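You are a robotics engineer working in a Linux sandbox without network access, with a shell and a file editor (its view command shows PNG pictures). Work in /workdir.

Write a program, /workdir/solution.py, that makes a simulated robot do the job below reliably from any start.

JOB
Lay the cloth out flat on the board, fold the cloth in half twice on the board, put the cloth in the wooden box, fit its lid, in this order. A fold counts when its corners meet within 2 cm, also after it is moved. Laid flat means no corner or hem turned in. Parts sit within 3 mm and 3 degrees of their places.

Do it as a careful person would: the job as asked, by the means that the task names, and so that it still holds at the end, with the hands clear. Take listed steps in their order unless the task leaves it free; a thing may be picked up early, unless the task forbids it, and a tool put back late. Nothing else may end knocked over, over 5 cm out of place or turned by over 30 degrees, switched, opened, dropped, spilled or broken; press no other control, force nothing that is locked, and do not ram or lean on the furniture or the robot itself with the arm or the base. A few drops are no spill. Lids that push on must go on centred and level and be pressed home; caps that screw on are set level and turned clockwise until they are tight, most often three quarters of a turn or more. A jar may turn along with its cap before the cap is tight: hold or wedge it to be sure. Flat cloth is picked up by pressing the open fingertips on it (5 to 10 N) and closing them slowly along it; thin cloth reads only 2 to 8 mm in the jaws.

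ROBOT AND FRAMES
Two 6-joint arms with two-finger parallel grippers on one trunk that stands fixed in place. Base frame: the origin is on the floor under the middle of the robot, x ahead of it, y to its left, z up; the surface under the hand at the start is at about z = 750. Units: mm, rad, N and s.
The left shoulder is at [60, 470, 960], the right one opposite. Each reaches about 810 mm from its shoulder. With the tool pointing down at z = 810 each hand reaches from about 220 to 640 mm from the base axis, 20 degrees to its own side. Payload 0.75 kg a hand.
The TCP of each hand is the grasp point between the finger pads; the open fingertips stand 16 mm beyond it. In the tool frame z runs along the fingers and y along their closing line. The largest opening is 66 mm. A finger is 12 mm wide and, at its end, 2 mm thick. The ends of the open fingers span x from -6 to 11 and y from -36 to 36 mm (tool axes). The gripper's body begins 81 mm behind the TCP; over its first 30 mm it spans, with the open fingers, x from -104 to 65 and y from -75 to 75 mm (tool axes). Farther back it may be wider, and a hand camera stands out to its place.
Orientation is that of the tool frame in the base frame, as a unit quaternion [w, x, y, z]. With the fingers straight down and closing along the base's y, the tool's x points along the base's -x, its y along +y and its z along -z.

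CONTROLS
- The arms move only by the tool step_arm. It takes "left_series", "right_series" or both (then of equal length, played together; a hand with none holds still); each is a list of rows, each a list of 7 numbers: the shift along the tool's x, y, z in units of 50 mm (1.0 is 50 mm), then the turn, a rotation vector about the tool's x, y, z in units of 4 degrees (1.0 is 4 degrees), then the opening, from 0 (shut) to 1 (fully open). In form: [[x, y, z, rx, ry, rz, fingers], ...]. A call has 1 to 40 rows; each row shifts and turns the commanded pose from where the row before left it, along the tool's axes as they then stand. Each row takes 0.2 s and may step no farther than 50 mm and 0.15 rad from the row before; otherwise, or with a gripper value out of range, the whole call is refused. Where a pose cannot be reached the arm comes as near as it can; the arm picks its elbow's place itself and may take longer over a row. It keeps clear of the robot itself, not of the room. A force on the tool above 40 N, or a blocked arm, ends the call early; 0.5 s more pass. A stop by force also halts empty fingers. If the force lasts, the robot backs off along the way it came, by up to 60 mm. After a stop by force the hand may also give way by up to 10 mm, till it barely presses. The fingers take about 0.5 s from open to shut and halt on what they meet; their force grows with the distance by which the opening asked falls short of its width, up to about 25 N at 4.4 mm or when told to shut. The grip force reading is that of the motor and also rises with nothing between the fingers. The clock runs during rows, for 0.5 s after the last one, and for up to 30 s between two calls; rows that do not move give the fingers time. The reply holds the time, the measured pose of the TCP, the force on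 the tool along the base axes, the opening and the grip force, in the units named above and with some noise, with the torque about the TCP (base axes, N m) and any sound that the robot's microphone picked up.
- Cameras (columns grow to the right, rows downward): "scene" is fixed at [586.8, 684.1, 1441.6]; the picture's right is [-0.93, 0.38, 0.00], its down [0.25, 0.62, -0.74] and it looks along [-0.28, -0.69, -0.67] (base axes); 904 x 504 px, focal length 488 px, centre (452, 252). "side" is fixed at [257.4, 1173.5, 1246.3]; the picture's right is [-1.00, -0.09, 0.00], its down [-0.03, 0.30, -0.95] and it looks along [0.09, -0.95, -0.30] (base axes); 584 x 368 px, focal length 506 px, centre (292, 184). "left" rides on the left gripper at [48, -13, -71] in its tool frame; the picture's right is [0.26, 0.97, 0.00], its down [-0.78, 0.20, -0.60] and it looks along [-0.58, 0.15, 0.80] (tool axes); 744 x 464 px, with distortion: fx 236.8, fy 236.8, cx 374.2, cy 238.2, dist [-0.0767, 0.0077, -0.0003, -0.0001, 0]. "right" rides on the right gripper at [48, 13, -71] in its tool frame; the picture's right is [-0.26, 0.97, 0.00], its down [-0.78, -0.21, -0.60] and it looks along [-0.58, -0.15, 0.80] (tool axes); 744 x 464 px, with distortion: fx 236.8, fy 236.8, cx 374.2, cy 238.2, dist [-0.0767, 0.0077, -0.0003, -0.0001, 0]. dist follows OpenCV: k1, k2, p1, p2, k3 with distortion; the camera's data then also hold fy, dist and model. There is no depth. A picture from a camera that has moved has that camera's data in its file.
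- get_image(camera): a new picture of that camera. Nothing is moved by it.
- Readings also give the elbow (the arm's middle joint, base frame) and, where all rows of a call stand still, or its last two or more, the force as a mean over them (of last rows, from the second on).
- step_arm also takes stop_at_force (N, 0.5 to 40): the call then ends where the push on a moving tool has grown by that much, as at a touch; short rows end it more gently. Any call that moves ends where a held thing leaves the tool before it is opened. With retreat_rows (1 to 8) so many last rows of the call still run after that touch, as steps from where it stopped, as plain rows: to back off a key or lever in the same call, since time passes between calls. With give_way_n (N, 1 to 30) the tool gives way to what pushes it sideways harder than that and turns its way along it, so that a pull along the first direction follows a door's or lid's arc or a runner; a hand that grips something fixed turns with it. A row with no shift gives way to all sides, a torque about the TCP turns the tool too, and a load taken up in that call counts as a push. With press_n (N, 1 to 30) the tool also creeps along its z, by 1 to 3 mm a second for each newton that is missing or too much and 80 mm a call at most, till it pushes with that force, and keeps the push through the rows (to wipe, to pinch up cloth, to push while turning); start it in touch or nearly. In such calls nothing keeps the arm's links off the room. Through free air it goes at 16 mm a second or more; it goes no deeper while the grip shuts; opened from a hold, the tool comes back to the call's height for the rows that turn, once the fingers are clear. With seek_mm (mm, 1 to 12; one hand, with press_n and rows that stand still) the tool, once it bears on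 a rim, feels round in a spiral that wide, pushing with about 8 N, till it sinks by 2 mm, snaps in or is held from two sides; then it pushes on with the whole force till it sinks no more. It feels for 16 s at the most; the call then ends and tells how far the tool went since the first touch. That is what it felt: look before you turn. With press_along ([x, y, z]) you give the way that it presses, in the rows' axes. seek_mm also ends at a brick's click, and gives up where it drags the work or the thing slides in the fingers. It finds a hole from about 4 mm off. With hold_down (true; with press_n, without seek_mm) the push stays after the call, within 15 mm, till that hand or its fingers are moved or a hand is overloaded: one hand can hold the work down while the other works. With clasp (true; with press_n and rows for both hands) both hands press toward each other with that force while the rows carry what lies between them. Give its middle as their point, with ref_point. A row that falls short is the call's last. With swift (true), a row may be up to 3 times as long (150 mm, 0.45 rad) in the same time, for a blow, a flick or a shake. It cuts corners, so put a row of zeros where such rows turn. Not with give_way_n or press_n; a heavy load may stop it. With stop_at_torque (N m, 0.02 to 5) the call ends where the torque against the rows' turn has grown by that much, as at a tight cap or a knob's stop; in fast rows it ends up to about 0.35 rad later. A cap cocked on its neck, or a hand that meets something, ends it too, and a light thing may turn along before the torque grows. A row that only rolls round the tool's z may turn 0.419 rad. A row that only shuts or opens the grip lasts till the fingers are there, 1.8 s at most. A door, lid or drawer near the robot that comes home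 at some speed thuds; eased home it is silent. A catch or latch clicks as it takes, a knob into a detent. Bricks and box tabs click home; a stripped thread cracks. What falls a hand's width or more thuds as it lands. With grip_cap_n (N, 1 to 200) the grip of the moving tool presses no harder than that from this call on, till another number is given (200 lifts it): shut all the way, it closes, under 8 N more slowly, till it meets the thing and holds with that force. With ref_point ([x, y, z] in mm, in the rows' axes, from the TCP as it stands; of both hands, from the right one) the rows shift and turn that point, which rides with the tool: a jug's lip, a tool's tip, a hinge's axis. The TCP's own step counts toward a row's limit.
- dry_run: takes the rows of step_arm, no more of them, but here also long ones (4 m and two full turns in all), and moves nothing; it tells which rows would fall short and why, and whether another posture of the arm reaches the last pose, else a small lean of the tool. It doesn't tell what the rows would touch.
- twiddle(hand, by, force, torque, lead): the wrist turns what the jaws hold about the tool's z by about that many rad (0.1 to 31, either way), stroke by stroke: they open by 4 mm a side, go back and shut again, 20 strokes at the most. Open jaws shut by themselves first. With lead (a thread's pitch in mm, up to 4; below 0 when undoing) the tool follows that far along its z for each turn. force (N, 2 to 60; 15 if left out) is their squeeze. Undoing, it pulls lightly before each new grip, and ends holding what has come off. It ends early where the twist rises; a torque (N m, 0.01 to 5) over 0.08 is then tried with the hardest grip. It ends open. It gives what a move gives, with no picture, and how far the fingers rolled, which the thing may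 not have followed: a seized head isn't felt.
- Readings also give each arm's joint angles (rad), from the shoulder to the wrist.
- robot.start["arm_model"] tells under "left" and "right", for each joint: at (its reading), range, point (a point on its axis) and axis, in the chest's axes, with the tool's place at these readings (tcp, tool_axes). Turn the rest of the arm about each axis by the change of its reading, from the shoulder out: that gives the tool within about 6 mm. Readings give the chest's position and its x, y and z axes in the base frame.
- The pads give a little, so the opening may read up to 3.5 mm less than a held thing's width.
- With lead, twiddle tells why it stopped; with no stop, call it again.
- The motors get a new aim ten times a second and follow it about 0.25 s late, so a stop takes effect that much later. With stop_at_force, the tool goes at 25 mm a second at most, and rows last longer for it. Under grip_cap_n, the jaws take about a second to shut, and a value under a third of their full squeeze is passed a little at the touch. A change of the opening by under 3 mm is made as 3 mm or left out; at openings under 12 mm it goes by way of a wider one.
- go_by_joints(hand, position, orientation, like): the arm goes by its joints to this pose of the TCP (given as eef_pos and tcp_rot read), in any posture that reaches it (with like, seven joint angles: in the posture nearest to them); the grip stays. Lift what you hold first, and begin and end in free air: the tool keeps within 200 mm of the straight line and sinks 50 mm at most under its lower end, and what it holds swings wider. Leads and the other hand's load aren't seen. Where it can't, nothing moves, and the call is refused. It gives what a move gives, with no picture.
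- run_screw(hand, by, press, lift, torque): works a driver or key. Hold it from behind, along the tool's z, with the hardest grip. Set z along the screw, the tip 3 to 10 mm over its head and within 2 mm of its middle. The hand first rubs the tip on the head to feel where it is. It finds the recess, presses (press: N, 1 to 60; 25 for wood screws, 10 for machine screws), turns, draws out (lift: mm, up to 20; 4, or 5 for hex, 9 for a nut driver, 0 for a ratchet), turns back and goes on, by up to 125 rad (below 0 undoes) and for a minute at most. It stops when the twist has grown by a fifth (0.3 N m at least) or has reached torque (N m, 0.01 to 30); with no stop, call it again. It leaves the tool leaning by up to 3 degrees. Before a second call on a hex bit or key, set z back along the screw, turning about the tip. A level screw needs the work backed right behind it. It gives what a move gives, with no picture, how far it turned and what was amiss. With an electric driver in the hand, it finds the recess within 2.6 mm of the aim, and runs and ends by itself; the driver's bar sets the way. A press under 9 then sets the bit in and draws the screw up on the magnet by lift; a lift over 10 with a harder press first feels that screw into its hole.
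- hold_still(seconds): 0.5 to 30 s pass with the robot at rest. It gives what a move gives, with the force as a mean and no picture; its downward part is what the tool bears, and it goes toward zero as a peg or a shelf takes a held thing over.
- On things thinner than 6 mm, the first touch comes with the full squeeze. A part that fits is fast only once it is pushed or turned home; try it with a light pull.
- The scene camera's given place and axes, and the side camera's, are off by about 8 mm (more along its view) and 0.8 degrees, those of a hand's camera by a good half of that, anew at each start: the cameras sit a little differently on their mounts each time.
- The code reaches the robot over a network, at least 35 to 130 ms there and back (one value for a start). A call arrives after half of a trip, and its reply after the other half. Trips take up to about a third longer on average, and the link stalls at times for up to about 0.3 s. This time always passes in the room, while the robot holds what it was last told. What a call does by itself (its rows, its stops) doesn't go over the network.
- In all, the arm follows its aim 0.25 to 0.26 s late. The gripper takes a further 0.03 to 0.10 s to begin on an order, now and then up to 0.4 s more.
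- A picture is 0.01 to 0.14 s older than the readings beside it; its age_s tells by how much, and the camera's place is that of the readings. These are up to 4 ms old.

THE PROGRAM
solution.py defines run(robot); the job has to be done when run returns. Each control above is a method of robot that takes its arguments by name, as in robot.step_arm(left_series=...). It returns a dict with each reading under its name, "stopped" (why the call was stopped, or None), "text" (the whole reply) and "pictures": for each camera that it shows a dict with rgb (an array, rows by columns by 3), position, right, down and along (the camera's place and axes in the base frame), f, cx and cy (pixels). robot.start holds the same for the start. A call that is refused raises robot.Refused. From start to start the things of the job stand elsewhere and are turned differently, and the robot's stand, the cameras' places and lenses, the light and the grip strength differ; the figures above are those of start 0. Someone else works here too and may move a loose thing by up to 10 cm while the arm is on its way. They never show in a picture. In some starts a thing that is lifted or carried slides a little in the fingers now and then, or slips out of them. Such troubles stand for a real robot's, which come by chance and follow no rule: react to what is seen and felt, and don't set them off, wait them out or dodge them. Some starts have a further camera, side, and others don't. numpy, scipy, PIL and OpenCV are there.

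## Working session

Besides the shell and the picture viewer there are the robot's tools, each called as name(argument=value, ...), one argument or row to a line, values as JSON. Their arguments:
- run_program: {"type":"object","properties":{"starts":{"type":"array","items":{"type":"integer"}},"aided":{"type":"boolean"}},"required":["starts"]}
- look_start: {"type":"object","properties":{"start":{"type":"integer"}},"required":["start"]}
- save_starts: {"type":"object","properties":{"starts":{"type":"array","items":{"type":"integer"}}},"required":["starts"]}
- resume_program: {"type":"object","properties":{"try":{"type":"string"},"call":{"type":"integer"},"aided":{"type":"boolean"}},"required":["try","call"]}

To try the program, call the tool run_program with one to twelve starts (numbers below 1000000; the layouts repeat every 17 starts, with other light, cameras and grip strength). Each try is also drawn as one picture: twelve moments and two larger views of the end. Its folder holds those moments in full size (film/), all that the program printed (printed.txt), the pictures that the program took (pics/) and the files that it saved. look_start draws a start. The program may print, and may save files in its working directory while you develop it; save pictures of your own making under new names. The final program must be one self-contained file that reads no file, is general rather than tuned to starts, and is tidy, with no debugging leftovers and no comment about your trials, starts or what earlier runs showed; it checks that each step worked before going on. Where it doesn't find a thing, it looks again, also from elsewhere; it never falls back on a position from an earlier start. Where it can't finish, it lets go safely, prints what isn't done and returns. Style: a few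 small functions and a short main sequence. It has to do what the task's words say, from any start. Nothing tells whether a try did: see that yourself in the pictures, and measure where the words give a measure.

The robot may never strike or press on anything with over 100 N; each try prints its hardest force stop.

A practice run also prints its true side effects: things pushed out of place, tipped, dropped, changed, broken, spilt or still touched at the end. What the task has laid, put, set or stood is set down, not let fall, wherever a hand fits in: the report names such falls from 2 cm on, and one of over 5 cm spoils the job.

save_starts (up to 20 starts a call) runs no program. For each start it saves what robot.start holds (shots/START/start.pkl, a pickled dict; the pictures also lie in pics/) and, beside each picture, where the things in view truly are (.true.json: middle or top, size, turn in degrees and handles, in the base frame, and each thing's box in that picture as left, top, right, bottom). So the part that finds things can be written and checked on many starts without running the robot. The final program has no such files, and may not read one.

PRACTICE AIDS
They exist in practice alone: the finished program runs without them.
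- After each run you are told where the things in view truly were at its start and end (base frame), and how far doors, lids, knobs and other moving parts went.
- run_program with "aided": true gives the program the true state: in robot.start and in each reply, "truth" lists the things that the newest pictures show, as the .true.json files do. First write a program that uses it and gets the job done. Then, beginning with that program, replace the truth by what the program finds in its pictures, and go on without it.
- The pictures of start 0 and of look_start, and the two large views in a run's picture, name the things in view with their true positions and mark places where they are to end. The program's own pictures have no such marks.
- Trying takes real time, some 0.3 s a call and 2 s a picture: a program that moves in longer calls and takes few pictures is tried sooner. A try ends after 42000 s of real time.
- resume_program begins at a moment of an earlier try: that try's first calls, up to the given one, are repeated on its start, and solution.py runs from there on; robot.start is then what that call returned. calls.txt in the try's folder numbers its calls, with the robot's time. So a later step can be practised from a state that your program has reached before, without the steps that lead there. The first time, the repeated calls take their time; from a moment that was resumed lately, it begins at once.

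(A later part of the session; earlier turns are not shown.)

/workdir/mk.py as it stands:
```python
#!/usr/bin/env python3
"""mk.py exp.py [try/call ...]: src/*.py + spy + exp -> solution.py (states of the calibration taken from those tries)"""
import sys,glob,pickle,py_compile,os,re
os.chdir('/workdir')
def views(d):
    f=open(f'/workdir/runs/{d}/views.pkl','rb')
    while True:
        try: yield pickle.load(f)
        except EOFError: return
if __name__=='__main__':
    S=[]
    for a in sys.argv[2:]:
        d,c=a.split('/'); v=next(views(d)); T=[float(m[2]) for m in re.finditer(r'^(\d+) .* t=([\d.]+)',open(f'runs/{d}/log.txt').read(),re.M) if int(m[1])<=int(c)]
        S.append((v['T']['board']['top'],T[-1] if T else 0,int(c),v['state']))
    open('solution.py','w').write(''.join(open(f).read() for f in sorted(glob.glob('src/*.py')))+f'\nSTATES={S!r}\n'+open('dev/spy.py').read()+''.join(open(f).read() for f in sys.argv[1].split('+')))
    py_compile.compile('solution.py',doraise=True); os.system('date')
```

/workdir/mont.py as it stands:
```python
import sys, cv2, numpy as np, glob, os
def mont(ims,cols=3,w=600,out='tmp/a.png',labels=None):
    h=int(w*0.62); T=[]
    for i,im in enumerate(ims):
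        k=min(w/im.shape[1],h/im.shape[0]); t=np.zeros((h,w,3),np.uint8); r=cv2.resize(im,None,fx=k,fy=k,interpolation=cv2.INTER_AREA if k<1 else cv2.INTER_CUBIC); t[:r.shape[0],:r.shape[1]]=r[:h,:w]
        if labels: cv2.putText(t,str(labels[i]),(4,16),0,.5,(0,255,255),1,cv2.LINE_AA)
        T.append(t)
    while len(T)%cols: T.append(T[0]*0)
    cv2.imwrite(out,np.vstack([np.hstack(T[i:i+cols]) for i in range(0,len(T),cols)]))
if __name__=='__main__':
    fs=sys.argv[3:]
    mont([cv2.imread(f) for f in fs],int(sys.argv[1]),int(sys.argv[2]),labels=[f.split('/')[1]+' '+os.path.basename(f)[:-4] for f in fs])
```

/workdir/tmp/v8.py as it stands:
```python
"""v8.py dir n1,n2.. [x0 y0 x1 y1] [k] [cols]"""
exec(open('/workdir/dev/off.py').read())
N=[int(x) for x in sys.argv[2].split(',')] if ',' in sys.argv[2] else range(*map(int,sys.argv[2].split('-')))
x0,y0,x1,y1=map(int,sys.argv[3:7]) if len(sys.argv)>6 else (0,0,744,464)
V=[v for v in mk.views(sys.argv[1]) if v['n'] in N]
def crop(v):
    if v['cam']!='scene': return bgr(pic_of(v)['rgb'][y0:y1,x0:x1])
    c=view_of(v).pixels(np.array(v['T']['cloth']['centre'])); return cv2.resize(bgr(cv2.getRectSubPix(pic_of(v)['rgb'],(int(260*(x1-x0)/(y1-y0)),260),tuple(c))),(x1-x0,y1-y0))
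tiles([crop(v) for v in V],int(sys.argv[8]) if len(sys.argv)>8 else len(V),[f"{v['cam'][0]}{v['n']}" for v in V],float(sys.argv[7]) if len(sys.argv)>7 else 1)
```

```bash
cd /workdir && cat src/f_cloth.py
```

```text
# ---------------------------------------------------------------- spreading the cloth

def work_place(rig, ahead=32, aside=28):
    """A place at most so far from the middle of the board, drawn toward where both hands reach best."""
    toward = (np.array([420.0, 0, 0]) - rig.board.centre) @ turn(UP * rig.board.yaw)
    return place_on(rig.board, np.clip(toward[0], -ahead, ahead), np.clip(toward[1], -aside, aside))


def open_place(rig):
    """A place for the open cloth where the hands have room on both sides of it."""
    return np.array([400.0, max(rig.board.centre[1] + 65, 0), rig.board.centre[2]])


def handy_place(rig, limit=np.inf):
    """The place where both hands reach all of the open cloth, but at most so far left of the board's middle."""
    return np.array([400.0, min(rig.board.centre[1] + limit, -10), rig.board.centre[2]])


def apart(holds):
    """Whether two hands at these poses keep off each other."""
    (first, first_rot, _), (second, second_rot, _) = holds.values()
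    way = heading(bearing(second - first))
    body = np.vstack([Arm.BODY, [(side * 45, 0, -HAND) for side in (1, -1)]])
    return (body @ first_rot.T @ way).max() - (body @ second_rot.T @ way).min() + 20 < length(second - first)


def within_reach(hold):
    if not hold:
        raise Trouble("a hand does not reach the place that it needs")
    return hold


def slope(board, hold):
    """The tilt that a hold needs where only one of its fingers comes down on the board."""
    span = hold.opening * 66
    first, second = off_centre(board, hold.tip + np.outer((-.5, .5), hold.rot[:, 1] * span)) > BOARD / 2
    return (int(second) - int(first)) * BOARD_HEIGHT / span


def pinch(rig, holds, force=7, slides=None):
    """Press the open fingertips down and close them slowly on the cloth. Gives where they were pressed."""
    holds = {arm: within_reach(hold) for arm, hold in holds.items()}
    rig.park([arm for arm in rig.arms if arm not in holds and not arm.holding])
    rig.move({arm: [arm.step_to(hold.tip + UP * 110, *hold[1:])] for arm, hold in holds.items()}, tries=1)
    pressed = {}
    for tilt in (0, 1.5 * DEG, -1.5 * DEG):
        rig.move({arm: [Step(hold.tip + UP * up, hold.rot @ turn(X * (tilt or slope(rig.board, hold)))) for up in (50, 20, 7)]
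                  for arm, hold in holds.items()}, 130)
        rig.press(holds, force, [1.0] * 8)
        pressed.update({arm: Step(arm.goal.tip, hold.rot) for arm, hold in holds.items()})
        widest = max(hold.opening for hold in holds.values())
        stopped = rig.press(holds, force, [*np.arange(widest - .06, .17, -.06), 0.0, 0.0], slides, grip_cap_n=22)
        for squeeze in (23, 24):
            if stopped or min(arm.squeeze for arm in holds) < 12:
                stopped = rig.press(holds, min(force, 8), [0.0] * 3, grip_cap_n=squeeze)
        holds = {arm: Step(*hold[:2], min(hold.opening + .12, 1)) for arm, hold in holds.items()
                 if not arm.holding or arm.width > 24}
        if not holds:
            return pressed
        rig.move({arm: [arm.step_to(arm.goal.tip + UP * 30, hold.rot, min(arm.width / 50, 1)), Step(opening=hold.opening)]
                  for arm, hold in holds.items()})
    raise Trouble("the fingers did not catch the cloth")


def unpinch(rig, holds, slides=None):
    """Open the fingers while they press down, which draws the pinched ridge flat."""
    rig.press(holds, 3, [0.0] * 6 + [*np.linspace(.2, .6, 7)], slides)


def let_go(rig):
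    """Lower what hangs in the hands to the board, and open them."""
    loaded = {arm: arm.goal for arm in rig.arms if arm.holding}
    if any(step.tip[2] > rig.board.centre[2] + 65 for step in loaded.values()):
        middle = np.mean([step.tip for step in loaded.values()], 0)
        ends = {arm: Step(work_place(rig) + np.clip(step.tip - middle, -140, 140) * (X + Y), step.rot)
                for arm, step in loaded.items()}
        with suppress(Trouble):
            rig.park([arm for arm in rig.arms if arm not in loaded])
            rig.carry({arm: rig.rise(arm) for arm in loaded}, shifted(ends, UP * 150), shifted(ends, UP * 20))
    rig.grip(rig.arms, 1.0)


def press_on(rig, places, opening=1.0):
    """Press the fingertips of each hand on the cloth at its place."""
    holds = {arm: within_reach(arm.level_step(place, -arm.side * QUARTER, opening, 50, 30))
             for arm, place in places.items()}
    rig.carry({arm: rig.rise(arm) for arm in holds}, *(shifted(holds, UP * up) for up in (80, 25, 10)),
              opening=opening)
    rig.press(holds, 5, [opening] * 8)


def drag(rig, shifts):
    """Slide the hands that press on the cloth."""
    goals = {arm: arm.goal.tip + shift for arm, shift in shifts.items()}
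    for _ in range(4):
        rests = {arm: (goal - arm.goal.tip) * (X + Y) for arm, goal in goals.items()}
        if any(rests[arm] @ shift > 2.5 * length(shift) for arm, shift in shifts.items()):
            rows = int(max(map(length, rests.values())) / 10) + 3
            rig.press({arm: Step(*arm.goal[:2], arm.opening) for arm in shifts}, 5, [1.0] * rows,
                      {arm: rest / rows for arm, rest in rests.items()})


def slide_cloth(rig, cloth, goal):
    """Press on the leading part of the open cloth with both hands, and drag it to goal, square to the board."""
    start = Square(*cloth.frame()[:2])
    ahead = np.clip(4 * within(start, goal)[0], -60, 55)
    lefts = {rig.left: np.clip(BOARD / 2 - 22 - within(rig.board, start.centre)[1], 10, 105), rig.right: -115}
    end = Square(np.maximum(goal, (0, -42 - lefts[rig.left], 0)), rig.board.yaw)
    SAY('DO slide', (goal - start.centre).round(), round((start.yaw - rig.board.yaw) / DEG))
    press_on(rig, {arm: place_on(start, ahead, left) for arm, left in lefts.items()})
    drag(rig, {arm: place_on(end, ahead, left + 3 * arm.side) - place_on(start, ahead, left)
               for arm, left in lefts.items()})


def turn_cloth(rig, cloth, goal):
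    """Press on the cloth with both hands, and slide it to goal with a quarter turn to the left."""
    def ends(share, up):
        lead = min(share * 2.5, 1)
        frame = Square(mix(start.centre, goal, lead), mix(start.yaw, rig.board.yaw + QUARTER, share))
        return {arm: Step(place_on(frame, arm.side * ahead, arm.side * (108 + 10 * lead) - inward, up),
                          pointing(frame.yaw + facing, lean * DEG))
                for arm, facing, lean in zip(rig.arms, (-QUARTER, 0), (5, 20))}

    start, ahead = Square(*cloth.frame()[:2]), max(cloth.frame()[2][0] / 2 - 80, 0)
    inward = np.clip(within(rig.board, start.centre)[1] - 75, 0, 25)
    SAY('DO turn', (goal - start.centre).round(), round((start.yaw - rig.board.yaw) / DEG))
    rig.move({arm: [arm.step_to(*step[:2], 1.0)] for arm, step in ends(0, 110).items()})
    rig.carry(ends(0, 16), speed=130)
    rig.press(ends(0, 0), 6, [1.0] * 10)
    rig.carry(*(ends(share, 2) for share in (.2, .4, .6, .8, 1)), speed=60, press_n=6)


def lay_down(rig, ends, way, drop):
    """Trail the hanging cloth onto the board along way, till the hands are at ends."""
    path = [shifted(ends, (UP * up - way * back) * drop) for back, up in (
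        (1.2, 1.1), (1.18, 1.0), (.97, .88), (.54, .54), (.28, .18), (.17, .04), (0, 0))]
    rig.carry(path[0])
    rig.carry(*path[1:], speed=160)


def tip_hold(arm, tip):
    """A pose with the fingers astride a narrow tip, or on a broad one to take its top layer alone; or None."""
    depth, opening = (38, .64) if tip.broad else (27, 1.0)
    place = tip.place + heading(tip.inward) * depth
    outward = bearing(place - arm.shoulder)
    facing = outward + wrap(tip.inward - outward, np.pi)
    return arm.level_step(place, facing, opening, 20) or arm.level_step(place, facing, min(opening, .8), 90)


def corner_hold(arm, corner, way):
    """A pose with both fingers on a corner, closing along the hem that runs most nearly this way; or None."""
    other, hem = sorted((heading(corner.inward + sign * QUARTER / 2) for sign in (1, -1)), key=way.dot)
    tip = corner.place + hem * 32 + other * 17
    outward = bearing(tip - arm.shoulder) / 2
    return arm.level_step(tip, outward + wrap(bearing(other) - outward, np.pi), .68, 20)


def turned_hold(arm, hold, tip, angle):
    """A level pose at tip, turned from hold by this angle as far as the wrist allows."""
    yaw = bearing(hold.rot[:, 1]) - QUARTER
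    outward = bearing(tip - arm.shoulder)
    yaw = outward + np.clip(wrap(yaw - outward) + wrap(angle), -2.2, 2.2)
    return arm.level_step(tip, yaw, None, 30) or Step(tip, pointing(yaw))


def fetch(rig, place):
    """Bring the cloth from a place on the right back to the board. Gives where it then lies."""
    holds = {rig.right: rig.right.level_step(place, bearing(place - rig.right.shoulder), .7, 40)}
    pinch(rig, holds, 8)
    rig.carry(shifted(holds, UP * 350))
    let_go(rig)
    return work_place(rig)


def is_near(places, tip):
    return length((places - tip.place)[:, :2]).min() < 65


def shake_out(rig, cloth, tips):
    """Hang the cloth by the first tip that the left hand reaches, and lay it down lengthwise. Gives where it lies."""
    hold = next(filter(None, (tip_hold(rig.left, tip) for tip in tips)), None)
    if not hold:
        return fetch(rig, cloth.cells[length(cloth.cells - work_place(rig)).argsort()[len(cloth.cells) // 10]])
    end = Step(np.array([370.0, -90.0, rig.board.centre[2] + 10]), pointing(-60 * DEG))
    pinch(rig, {rig.left: hold})
    rig.carry({rig.left: Step(hold.tip + UP * 330, hold.rot)})
    lay_down(rig, {rig.left: end}, -Y, 410)
    SAY('DO shake')
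    rig.grip([rig.left], 1.0)
    return end.tip + Y * 190


def best_pair(rig, cloth, used):
    """The tips that are likeliest to be the ends of one hem, one for each hand and not both just used."""
    def rating(pair):
        span = length(pair[0].place - pair[1].place)
        again = all(is_near(used, tip) for tip in pair)
        beyond = np.cross(pair[0].place - pair[1].place, cloth.cells - pair[1].place)[:, 2] > 0
        diagonal = cloth.share > .58 and abs(beyond.mean() - .5) < .17
        handy = np.interp(span, (140, 250, 330, 350), (0, 1, 1, .3))
        handy *= abs(pair[0].place - pair[1].place)[1] / span + 3
        return pair[0].merit * pair[1].merit * handy / (1 + 9 * again + 9 * diagonal)

    for pair in sorted(filter(rating, combinations(cloth.tips(), 2)), key=rating, reverse=True)[:8]:
        for left, right in sorted(permutations(pair), key=lambda order: order[1].place[1]):
            holds = {rig.left: tip_hold(rig.left, left), rig.right: tip_hold(rig.right, right)}
            if left.place[1] > right.place[1] - 80 and all(holds.values()) and apart(holds):
                return {rig.left: left, rig.right: right}
    return None


def draw_taut(rig, holds, span):
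    """Draw the hands apart, high over the table, till the cloth holds them back. Gives its length between them."""
    for span in np.arange(min(span - 12, 260), 440, 18):
        rig.carry({arm: Step(open_place(rig) + Y * arm.side * span / 2 + UP * 330, hold.rot)
                   for arm, hold in holds.items()})
        reached = length(rig.left.pose()[0] - rig.right.pose()[0])
        if reached < span - 12:
            break
    return reached - 13


def stretch_out(rig, cloth, pair):
    """Hang the cloth by two tips, draw it taut and lay it down. Gives where it then lies."""
    def ends(span):
        middle = open_place(rig) + way * 137 + Y * max(span / 2 - 190, 0) + UP * 8
        return {arm: turned_hold(arm, hold, middle + Y * arm.side * span / 2,
                                 bearing(-way - Y * arm.side) - pair[arm].inward) for arm, hold in holds.items()}

    holds = {arm: tip_hold(arm, tip) for arm, tip in pair.items()}
    left, right = (hold.tip for hold in holds.values())
    way = X * np.sign(np.cross(left - right, cloth.cells.mean(0) - right)[2])
    pinch(rig, holds)
    rig.carry(shifted(holds, UP * 200))
    span = draw_taut(rig, ends(CLOTH - 25), length(left - right))
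    lay_down(rig, ends(span), way, np.interp(span, (300, 400), (285, 215)))
    SAY('DO stretch', int(span), [arm.width for arm in holds], int(way[0]))
    rig.grip(holds, 1.0)
    return open_place(rig)


def hem_holds(rig, corners):
    """Holds on two of these corners that end one hem, and the length that it lacks; or None."""
    def rating(pair):
        return -sum(corner.merit + .02 * abs(np.cos(corner.inward)) for corner in pair)

    for left, right in sorted(permutations(corners, 2), key=rating):
        hem = left.place - right.place
        way, angles = hem / length(hem), wrap(np.array([right.inward, left.inward + np.pi]) - bearing(hem))
        if 265 < length(hem) < 335 and way[1] > .5 and angles.prod() < 0 and abs(abs(angles) - .8).max() < .45:
            holds = {rig.left: corner_hold(rig.left, left, -way), rig.right: corner_hold(rig.right, right, way)}
            if all(holds.values()) and apart(holds):
                return holds, CLOTH - length(hem)
    return None


def take_hem(rig, holds, lack, middle):
    """Pinch and lift both ends of a hem. Gives the poses that will hold it stretched across middle."""
    left, right = (hold.tip for hold in holds.values())
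    along, across = bearing(left - right), rig.board.yaw + QUARTER
    pinch(rig, holds, slides={arm: -2 * arm.side * heading(along) for arm in holds})
    span = length(rig.left.goal.tip - rig.right.goal.tip) + lack - 6
    SAY('DO hem', [(a.width, rig.robot.nearest(a.goal.tip)[:2]) for a in holds], round(lack), round(span))
    rig.carry(shifted(holds, UP * 200 + (work_place(rig) - mix(left, right, .5)) / 2))
    return {arm: turned_hold(arm, hold, middle + heading(across) * arm.side * span / 2, across - along)
            for arm, hold in holds.items()}


def release_hem(rig, ends):
    """Set the hands down inward, so that the corners trail outward, and draw the hem flat."""
    outward = {arm: arm.side * heading(rig.board.yaw + QUARTER) for arm in ends}
    rig.move({arm: [Step(end.tip - outward[arm] * inward + UP * up, end.rot) for inward, up in ((-2, 12), (17, 7))]
              for arm, end in ends.items()}, 40)
    unpinch(rig, ends, {arm: outward[arm] * 6.8 for arm in ends})


def lay_flat(rig, cloth, holds, lack):
    """Hang the cloth by both ends of a hem and trail it onto the board. Gives where it then lies."""
    left, right = (hold.tip for hold in holds.values())
    way = heading(rig.board.yaw) * np.sign(np.cross(left - right, cloth.cells.mean(0) - right)[2])
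    ends = take_hem(rig, holds, lack, work_place(rig) - X * 6 + way * 138)
    lay_down(rig, shifted(ends, UP * 20), way, 275)
    release_hem(rig, ends)
    return work_place(rig)


class Hem:
    """A side hem, pinched up in its middle by the other hand, so that the hand on its side can reach under it."""

    def __init__(self, rig, cloth, arm):
        self.rig, self.arm, self.holder = rig, arm, rig.arms[arm is rig.left]
        self.way, self.out = cloth.axes() * [[1], [arm.side]]
        for self.nearer in range(0, 60, 10):
            middle = cloth.frame()[0] - self.way * self.nearer
            self.place = middle + self.out * cloth.at(cloth.mask, middle + np.arange(220)[:, None] * self.out).sum()
            self.hold = self.holder.level_step(self.place - self.out * 19, bearing(self.out), .66, 10 + self.nearer // 40 * 10, 6)
            if self.hold:
                break
        pinch(rig, {self.holder: self.hold})

    def held(self, along, up):
        return self.holder.step_to(self.place - self.out * 22 + self.way * along + UP * up,
                                   pointing(bearing(self.out), 40 * DEG))

    def jaws(self, along, inside, up, roll, opening, slant=0):
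        """The pose with the lower fingertip there. The hand is rolled and slanted ahead by so many degrees."""
        rot = sideways(self.arm, bearing(self.way) + slant * DEG * self.arm.side, 54, roll)
        lower = self.place - self.out * inside + self.way * along + UP * up
        return self.arm.step_to(*over_finger(lower, rot, opening))

    def run_along(self, end, depth, path):
        """Lift the hem, gather its far (end 1) or near (end -1) half between the fingers, and let it slide there."""
        rig, arm, holder, jaws = self.rig, self.arm, self.holder, self.jaws
        rig.move({holder: [self.held(0, 60)]})
        rig.move({arm: [jaws(10 * end, -40, up, 40 * end, .8) for up in (100, 25)]})
        rig.move({arm: [jaws(10 * end, -25, 10, 40 * end, .8), Step(), jaws(10 * end, depth - 8, 8, 40 * end, .8)]}, 80)
        rig.move({holder: [self.held(0, 48), self.held(0, 36)],
                  arm: [jaws(30 * end, depth - 4, 13, 25 * end, .55, 4 * end),
                        jaws(50 * end, depth, 17, 10 * end, .2, 9 * end)]}, 40)
        for gap in (.045, .06, .08):
            rig.move({arm: [Step(opening=.2), Step(opening=gap), Step(), Step()]}, grip_cap_n=200)
            rig.robot.both(('bit', arm.width, arm.squeeze, rig.robot.in_hand(arm)), [arm])
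            if arm.squeeze < 8:
                return rig.move({holder: [self.held(-end * back, 27) for back, _, _, _ in path], arm: [
                    jaws(end * along, inside, 16, 0, gap, end * slant) for _, along, inside, slant in path]}, 60)

    def lowered(self, along=0):
        return Step(self.hold.tip + UP * 10 + self.way * along, self.hold.rot)

    def withdraw(self):
        clear = self.arm.step_to(self.arm.goal.tip + self.out * 86 + UP * 70, self.arm.goal.rot)
        self.rig.move({self.arm: [Step(opening=.5), Step(), clear]}, grip_cap_n=200)


def sideways(arm, yaw, lean, roll=0):
    """A hand pointing across yaw from its own side, one finger above the other, and rolled forward; in degrees."""
    return pointing(yaw - arm.side * QUARTER, lean * DEG) @ turn(-UP * arm.side * (90 + roll) * DEG)


def over_finger(lower, rot, opening):
    """The step that brings the lower fingertip to this place."""
    return Step(lower + rot[:, 1] * np.sign(rot[2, 1]) * opening * 33, rot, opening)


def comb_hem(rig, cloth, arm, ends):
    """Draw these ends of a side hem through the nearly shut fingers, which opens corners that are turned in."""
    hem = Hem(rig, cloth, arm)
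    SAY('DO comb', arm.name[0], ends, hem.holder.width)
    for end in ends:
        cramped = np.clip(250 - hem.jaws(0, 46, 16, 0, 0).tip[0] - 155 * end, 0, 35)
        hem.run_along(end, 44, ((5, 80, 46, 14), (20, 120, 46, 20), (35 + cramped, 155 - cramped, 46, 25)))
        hem.withdraw()
    rig.move({hem.holder: [hem.lowered()]}, 100)
    unpinch(rig, {hem.holder: hem.hold})


def stretch_hem(rig, cloth, side):
    """Press on both ends of the far, left, near or right hem (side 0 to 3), and draw its pleats out."""
    corners = cloth.outer_corners()
    first, second = corners[[(0, 3), (0, 1), (1, 2), (2, 3)][side], :]
    way, lack = heading(bearing(first - second)), CLOTH + 6 - length(first - second)
    inward = np.cross(UP, way) * np.sign(np.cross(UP, way) @ (corners.mean(0) - first))
    SAY('DO pull', side, round(lack))
    press_on(rig, {arm: corner + inward * 24 - way * arm.side * 42 for arm, corner in zip(rig.arms, (first, second))}, .1)
    drag(rig, {arm: way * arm.side * lack / 2 for arm in rig.arms})


def lies_flat(cloth, slack=0):
    """Whether the cloth is a full square with four sharp corners."""
    SAY('flat?', round(cloth.share, 2), *([cloth.sides().round(), cloth.bluntness().round()] if cloth.share > .7 else []))
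    return cloth.share > .95 and cloth.sides().min() > CLOTH - 15 - slack / 2 and cloth.bluntness().max() < 9 + slack


def attempt(rig, action, cloth, *arguments):
    """Try an action on the cloth. Gives the cloth as it then lies."""
    with recovering(rig):
        action(rig, cloth, *arguments)
    cloth = find_cloth(rig, cloth.cells.mean(0))
    rig.robot.t and lies_flat(cloth)
    return cloth


def bring(rig, cloth, goal, slack):
    """Slide the cloth till it lies square to the board, within slack of goal. Gives it as it then lies."""
    for _ in range(3):
        middle, yaw, _ = cloth.frame()
        if length(goal - middle) > slack or abs(yaw - rig.board.yaw) > slack / 2 * DEG:
            cloth = attempt(rig, slide_cloth, cloth, goal)
    return cloth


def smooth(rig, cloth):
    """Stretch the hems that are short. Gives the cloth as it then lies."""
    for side in cloth.sides().argsort():
        if cloth.sides()[side] < CLOTH - 11:
            cloth = attempt(rig, stretch_hem, cloth, side)
    return cloth


def scrape(rig, cloth):
    """Draw the left hem off the board and back, so that its edge opens what is tucked under. Gives the cloth."""
    SAY('DO scrape')
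    for left, slack in ((165, 40), (25, 30)):
        cloth = bring(rig, cloth, np.r_[400, place_on(rig.board, 0, left)[1:]], slack)
    return cloth


def tidy(rig, cloth):
    """Stretch the hems, and scrape and comb those that stay short or blunt. Gives the cloth as it then lies."""
    cloth = smooth(rig, bring(rig, cloth, handy_place(rig), 60))
    if cloth.bluntness()[:2].max() > 9 or cloth.sides()[::2].max() < CLOTH - 15:
        cloth = scrape(rig, cloth)
    for arm, corners, side, goal in ((rig.right, [3, 2], 3, open_place(rig)), (rig.left, [0, 1], 1, handy_place(rig))):
        faulty = (cloth.bluntness()[corners] > 9) | (cloth.sides()[side] < CLOTH - 18)
        if faulty.any() and cloth.share > .7:
            cloth = attempt(rig, comb_hem, bring(rig, cloth, goal, 22), arm, np.array([1, -1])[faulty])
            cloth = attempt(rig, stretch_hem, cloth, side)
    return smooth(rig, cloth) if cloth.sides().min() > CLOTH - 45 else cloth


def flatten(rig, cloth):
    """Tidy the nearly open cloth, with a quarter turn between rounds. Gives it, and whether it lies flat."""
    for slack in (0, 3, 6, 7):
        if slack:
            cloth = attempt(rig, turn_cloth, bring(rig, cloth, handy_place(rig, 65), 35), handy_place(rig, 65))
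        if not lies_flat(cloth):
            cloth = tidy(rig, cloth)
        if lies_flat(cloth, slack):
            cloth = smooth(rig, bring(rig, cloth, work_place(rig, 25, 25), 16))
            if lies_flat(cloth, slack + 2) and off_centre(rig.board, cloth.cells).max() < BOARD / 2 - 3:
                return cloth, True
        if cloth.share < .8:
            break
    return cloth, False


def spread(rig, place):
    """Shake, stretch and tidy the cloth till it lies flat on the board."""
    used, shares, hem = np.zeros((1, 3)), [], None
    for _ in range(18):
        if rig.robot.t > P['until']: raise SystemError
        with recovering(rig):
            cloth = find_cloth(rig, place)
            place, shares = cloth.cells.mean(0), [*shares, cloth.share]
            enough = NEARLY_OPEN - .11 * (sum(share > .6 for share in shares) > 2)
            if cloth.share > enough:
                cloth, flat = flatten(rig, cloth)
                if flat:
                    return cloth
            stuck = len(shares) > 4 and max(shares[-3:]) < min(max(shares[:-3]) + .05, enough)
            unchanged = hem and len(shares) > 1 and abs(shares[-1] - shares[-2]) < .03
            hem, pair = not unchanged and hem_holds(rig, cloth.square_corners()), best_pair(rig, cloth, used)
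            if stuck or np.ptp(cloth.cells, axis=0).max() < 240 or not (hem or pair):
                tips = sorted(cloth.tips(), key=lambda tip: is_near(used, tip) - 2 * tip.merit)
                place, shares = shake_out(rig, cloth, [tip._replace(broad=False) for tip in tips]), []
            else:
                place = lay_flat(rig, cloth, *hem) if hem else stretch_out(rig, cloth, pair)
        used = np.array([arm.goal.tip for arm in rig.arms])
    raise Trouble("the cloth does not come to lie flat")


def unfold(rig):
    """Hang a folded cloth by the corner of its top layer, so that the folds fall open."""
    cloth = find_cloth(rig, work_place(rig))
    SAY('DO unfold', round(cloth.share, 2))
    if cloth.share < .6:
        shake_out(rig, cloth, [Corner(cloth.outer_corners()[0], cloth.frame()[1] - 135 * DEG, 1)])


@contextmanager
def recovering(rig):
    """Report trouble, let go safely and carry on."""
    try:
        yield
    except (Trouble, ValueError, rig.robot.Refused) as trouble:
        SAY('TROUBLE', [arm.width for arm in rig.arms])
        print(trouble)
        with suppress(Trouble, rig.robot.Refused):
            let_go(rig)
```

```bash
cd /workdir && python tmp/v8.py 122_start61 507,612,790,926 100 0 644 340 0.9 2 && cp tmp/a.png tmp/b.png; python tmp/v8.py 122_start74 258,991,1207,1208 100 0 644 340 0.9 2; cat dev/off.py
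```

```text
"""offline helpers: load src + rebuild views"""
import sys,glob,pickle; sys.path.insert(0,'/workdir')
import mk
from mont import mont
exec(''.join(open(f).read() for f in sorted(glob.glob('/workdir/src/*.py'))))
np.set_printoptions(precision=1,suppress=True,linewidth=200)
def arm_of(v,name):
    a=Arm.__new__(Arm); a.name=name; a.side=1 if name=='left' else -1; a.shoulder=np.array([60.,470*a.side,960]); s=v['state']
    a.error=np.array(s['err'][name]); a.mount=tuple(np.array(m) for m in s['mount'][name]); a.joints=v['q'][name]; a.width=v['w'][name]; return a
def pic_of(v):
    p=dict(v['pic']); p['rgb']=cv2.imdecode(p['rgb'],1); return developed(p)
def view_of(v):
    p=pic_of(v)
    if v['cam']=='scene':
        e=np.array(v['state']['scene']); return View(p,p['position']+e[:3],turn(e[3:])@camera_axes(p))
    return arm_of(v,v['cam']).view(p)
def board_of(v): b=v['state']['board']; return Square(np.array(b[0]),b[1])
def corners_of(v):
    T=v['T']; return np.array(T['cloth']['own_corners'])+board_of(v).centre-np.array(T['board']['top'])
def bgr(c): return np.ascontiguousarray(np.clip(c,0,255).astype(np.uint8)[...,::-1])
def tiles(ims,cols,labels=None,k=1,out='/workdir/tmp/a.png'):
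    ims=[cv2.resize(i,None,fx=k,fy=k,interpolation=cv2.INTER_AREA if k<1 else cv2.INTER_LINEAR) for i in ims]
    if labels:
        for i,l in zip(ims,labels): cv2.putText(i,str(l),(3,14),0,.45,(0,255,255),1,cv2.LINE_AA)
    while len(ims)%cols: ims.append(ims[0]*0)
    cv2.imwrite(out,np.vstack([np.hstack(ims[i:i+cols]) for i in range(0,len(ims),cols)]))
def top(v,half=190,pitch=.8,cen=None,mark=True):
    V=view_of(v); c=corners_of(v); B=board_of(v)
    if cen is None: cen=np.array(v['T']['cloth']['centre'])+B.centre-v['T']['board']['top']; cen[2]=B.centre[2]+2
    im=bgr(V.colours(V.pixels(ground(cen,0,half,pitch))))
    for i,p in enumerate(c):
        q=((p-cen)[:2]+half)/pitch
        if mark: cv2.circle(im,(int(q[1]),int(q[0])),2,(255,0,0),-1); cv2.putText(im,str(i),(int(q[1])+3,int(q[0])-3),0,.4,(0,200,0),1)
    return im
def show(C,v,half=220,p=1.2):
    B=board_of(v); cen=C.cells.mean(0); im=top(v,half,p,cen); f=lambda x:tuple(int(k) for k in (((x-cen)[:2]+half)/p)[::-1])
    for x in C.points[C.mask&~ndimage.binary_erosion(C.mask)]: cv2.circle(im,f(x),0,(0,255,0),-1)
    for c in C.tips()[:7]: cv2.line(im,f(c.place),f(c.place+heading(c.inward)*25),(0,0,255),1); cv2.putText(im,f'{c.chance:.2f}'[1:],f(c.place+heading(c.inward)*25),0,.45,(0,0,0),2)
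    return im
def surveys(d):
    V=[v for v in mk.views(d) if v['where'].endswith('survey/look')]
    return list(zip(V[0::2],V[1::2]))
def cloth_of(P): return Cloth([view_of(v) for v in P],np.array(P[0]['T']['cloth']['centre']),board_of(P[0]))

def raw_views(d,want=lambda v:True):
    """like mk.views, with the exact pictures"""
    import re
    N=[int(m[1]) for m in re.finditer(r'^(\d+) pic ',open(f'/workdir/runs/{d}/log.txt').read(),re.M)]
    F=sorted(glob.glob(f'/workdir/runs/{d}/pics/*.png'),key=lambda f:int(f.split('/')[-1].split('_')[0]))[-len(N):]; F=dict(zip(N,F))
    for v in mk.views(d):
        if want(v):
            if F.get(v['n'],'').endswith(v['cam']+'.png'): v['pic']['rgb']=cv2.imencode('.png',cv2.imread(F[v['n']])[...,::-1])[1]
            v['d']=d; yield v
def all_views(runs,want):
    for d in sorted(glob.glob(f'/workdir/runs/{runs}_start*')): yield from raw_views(d.split('/')[-1],want)
```

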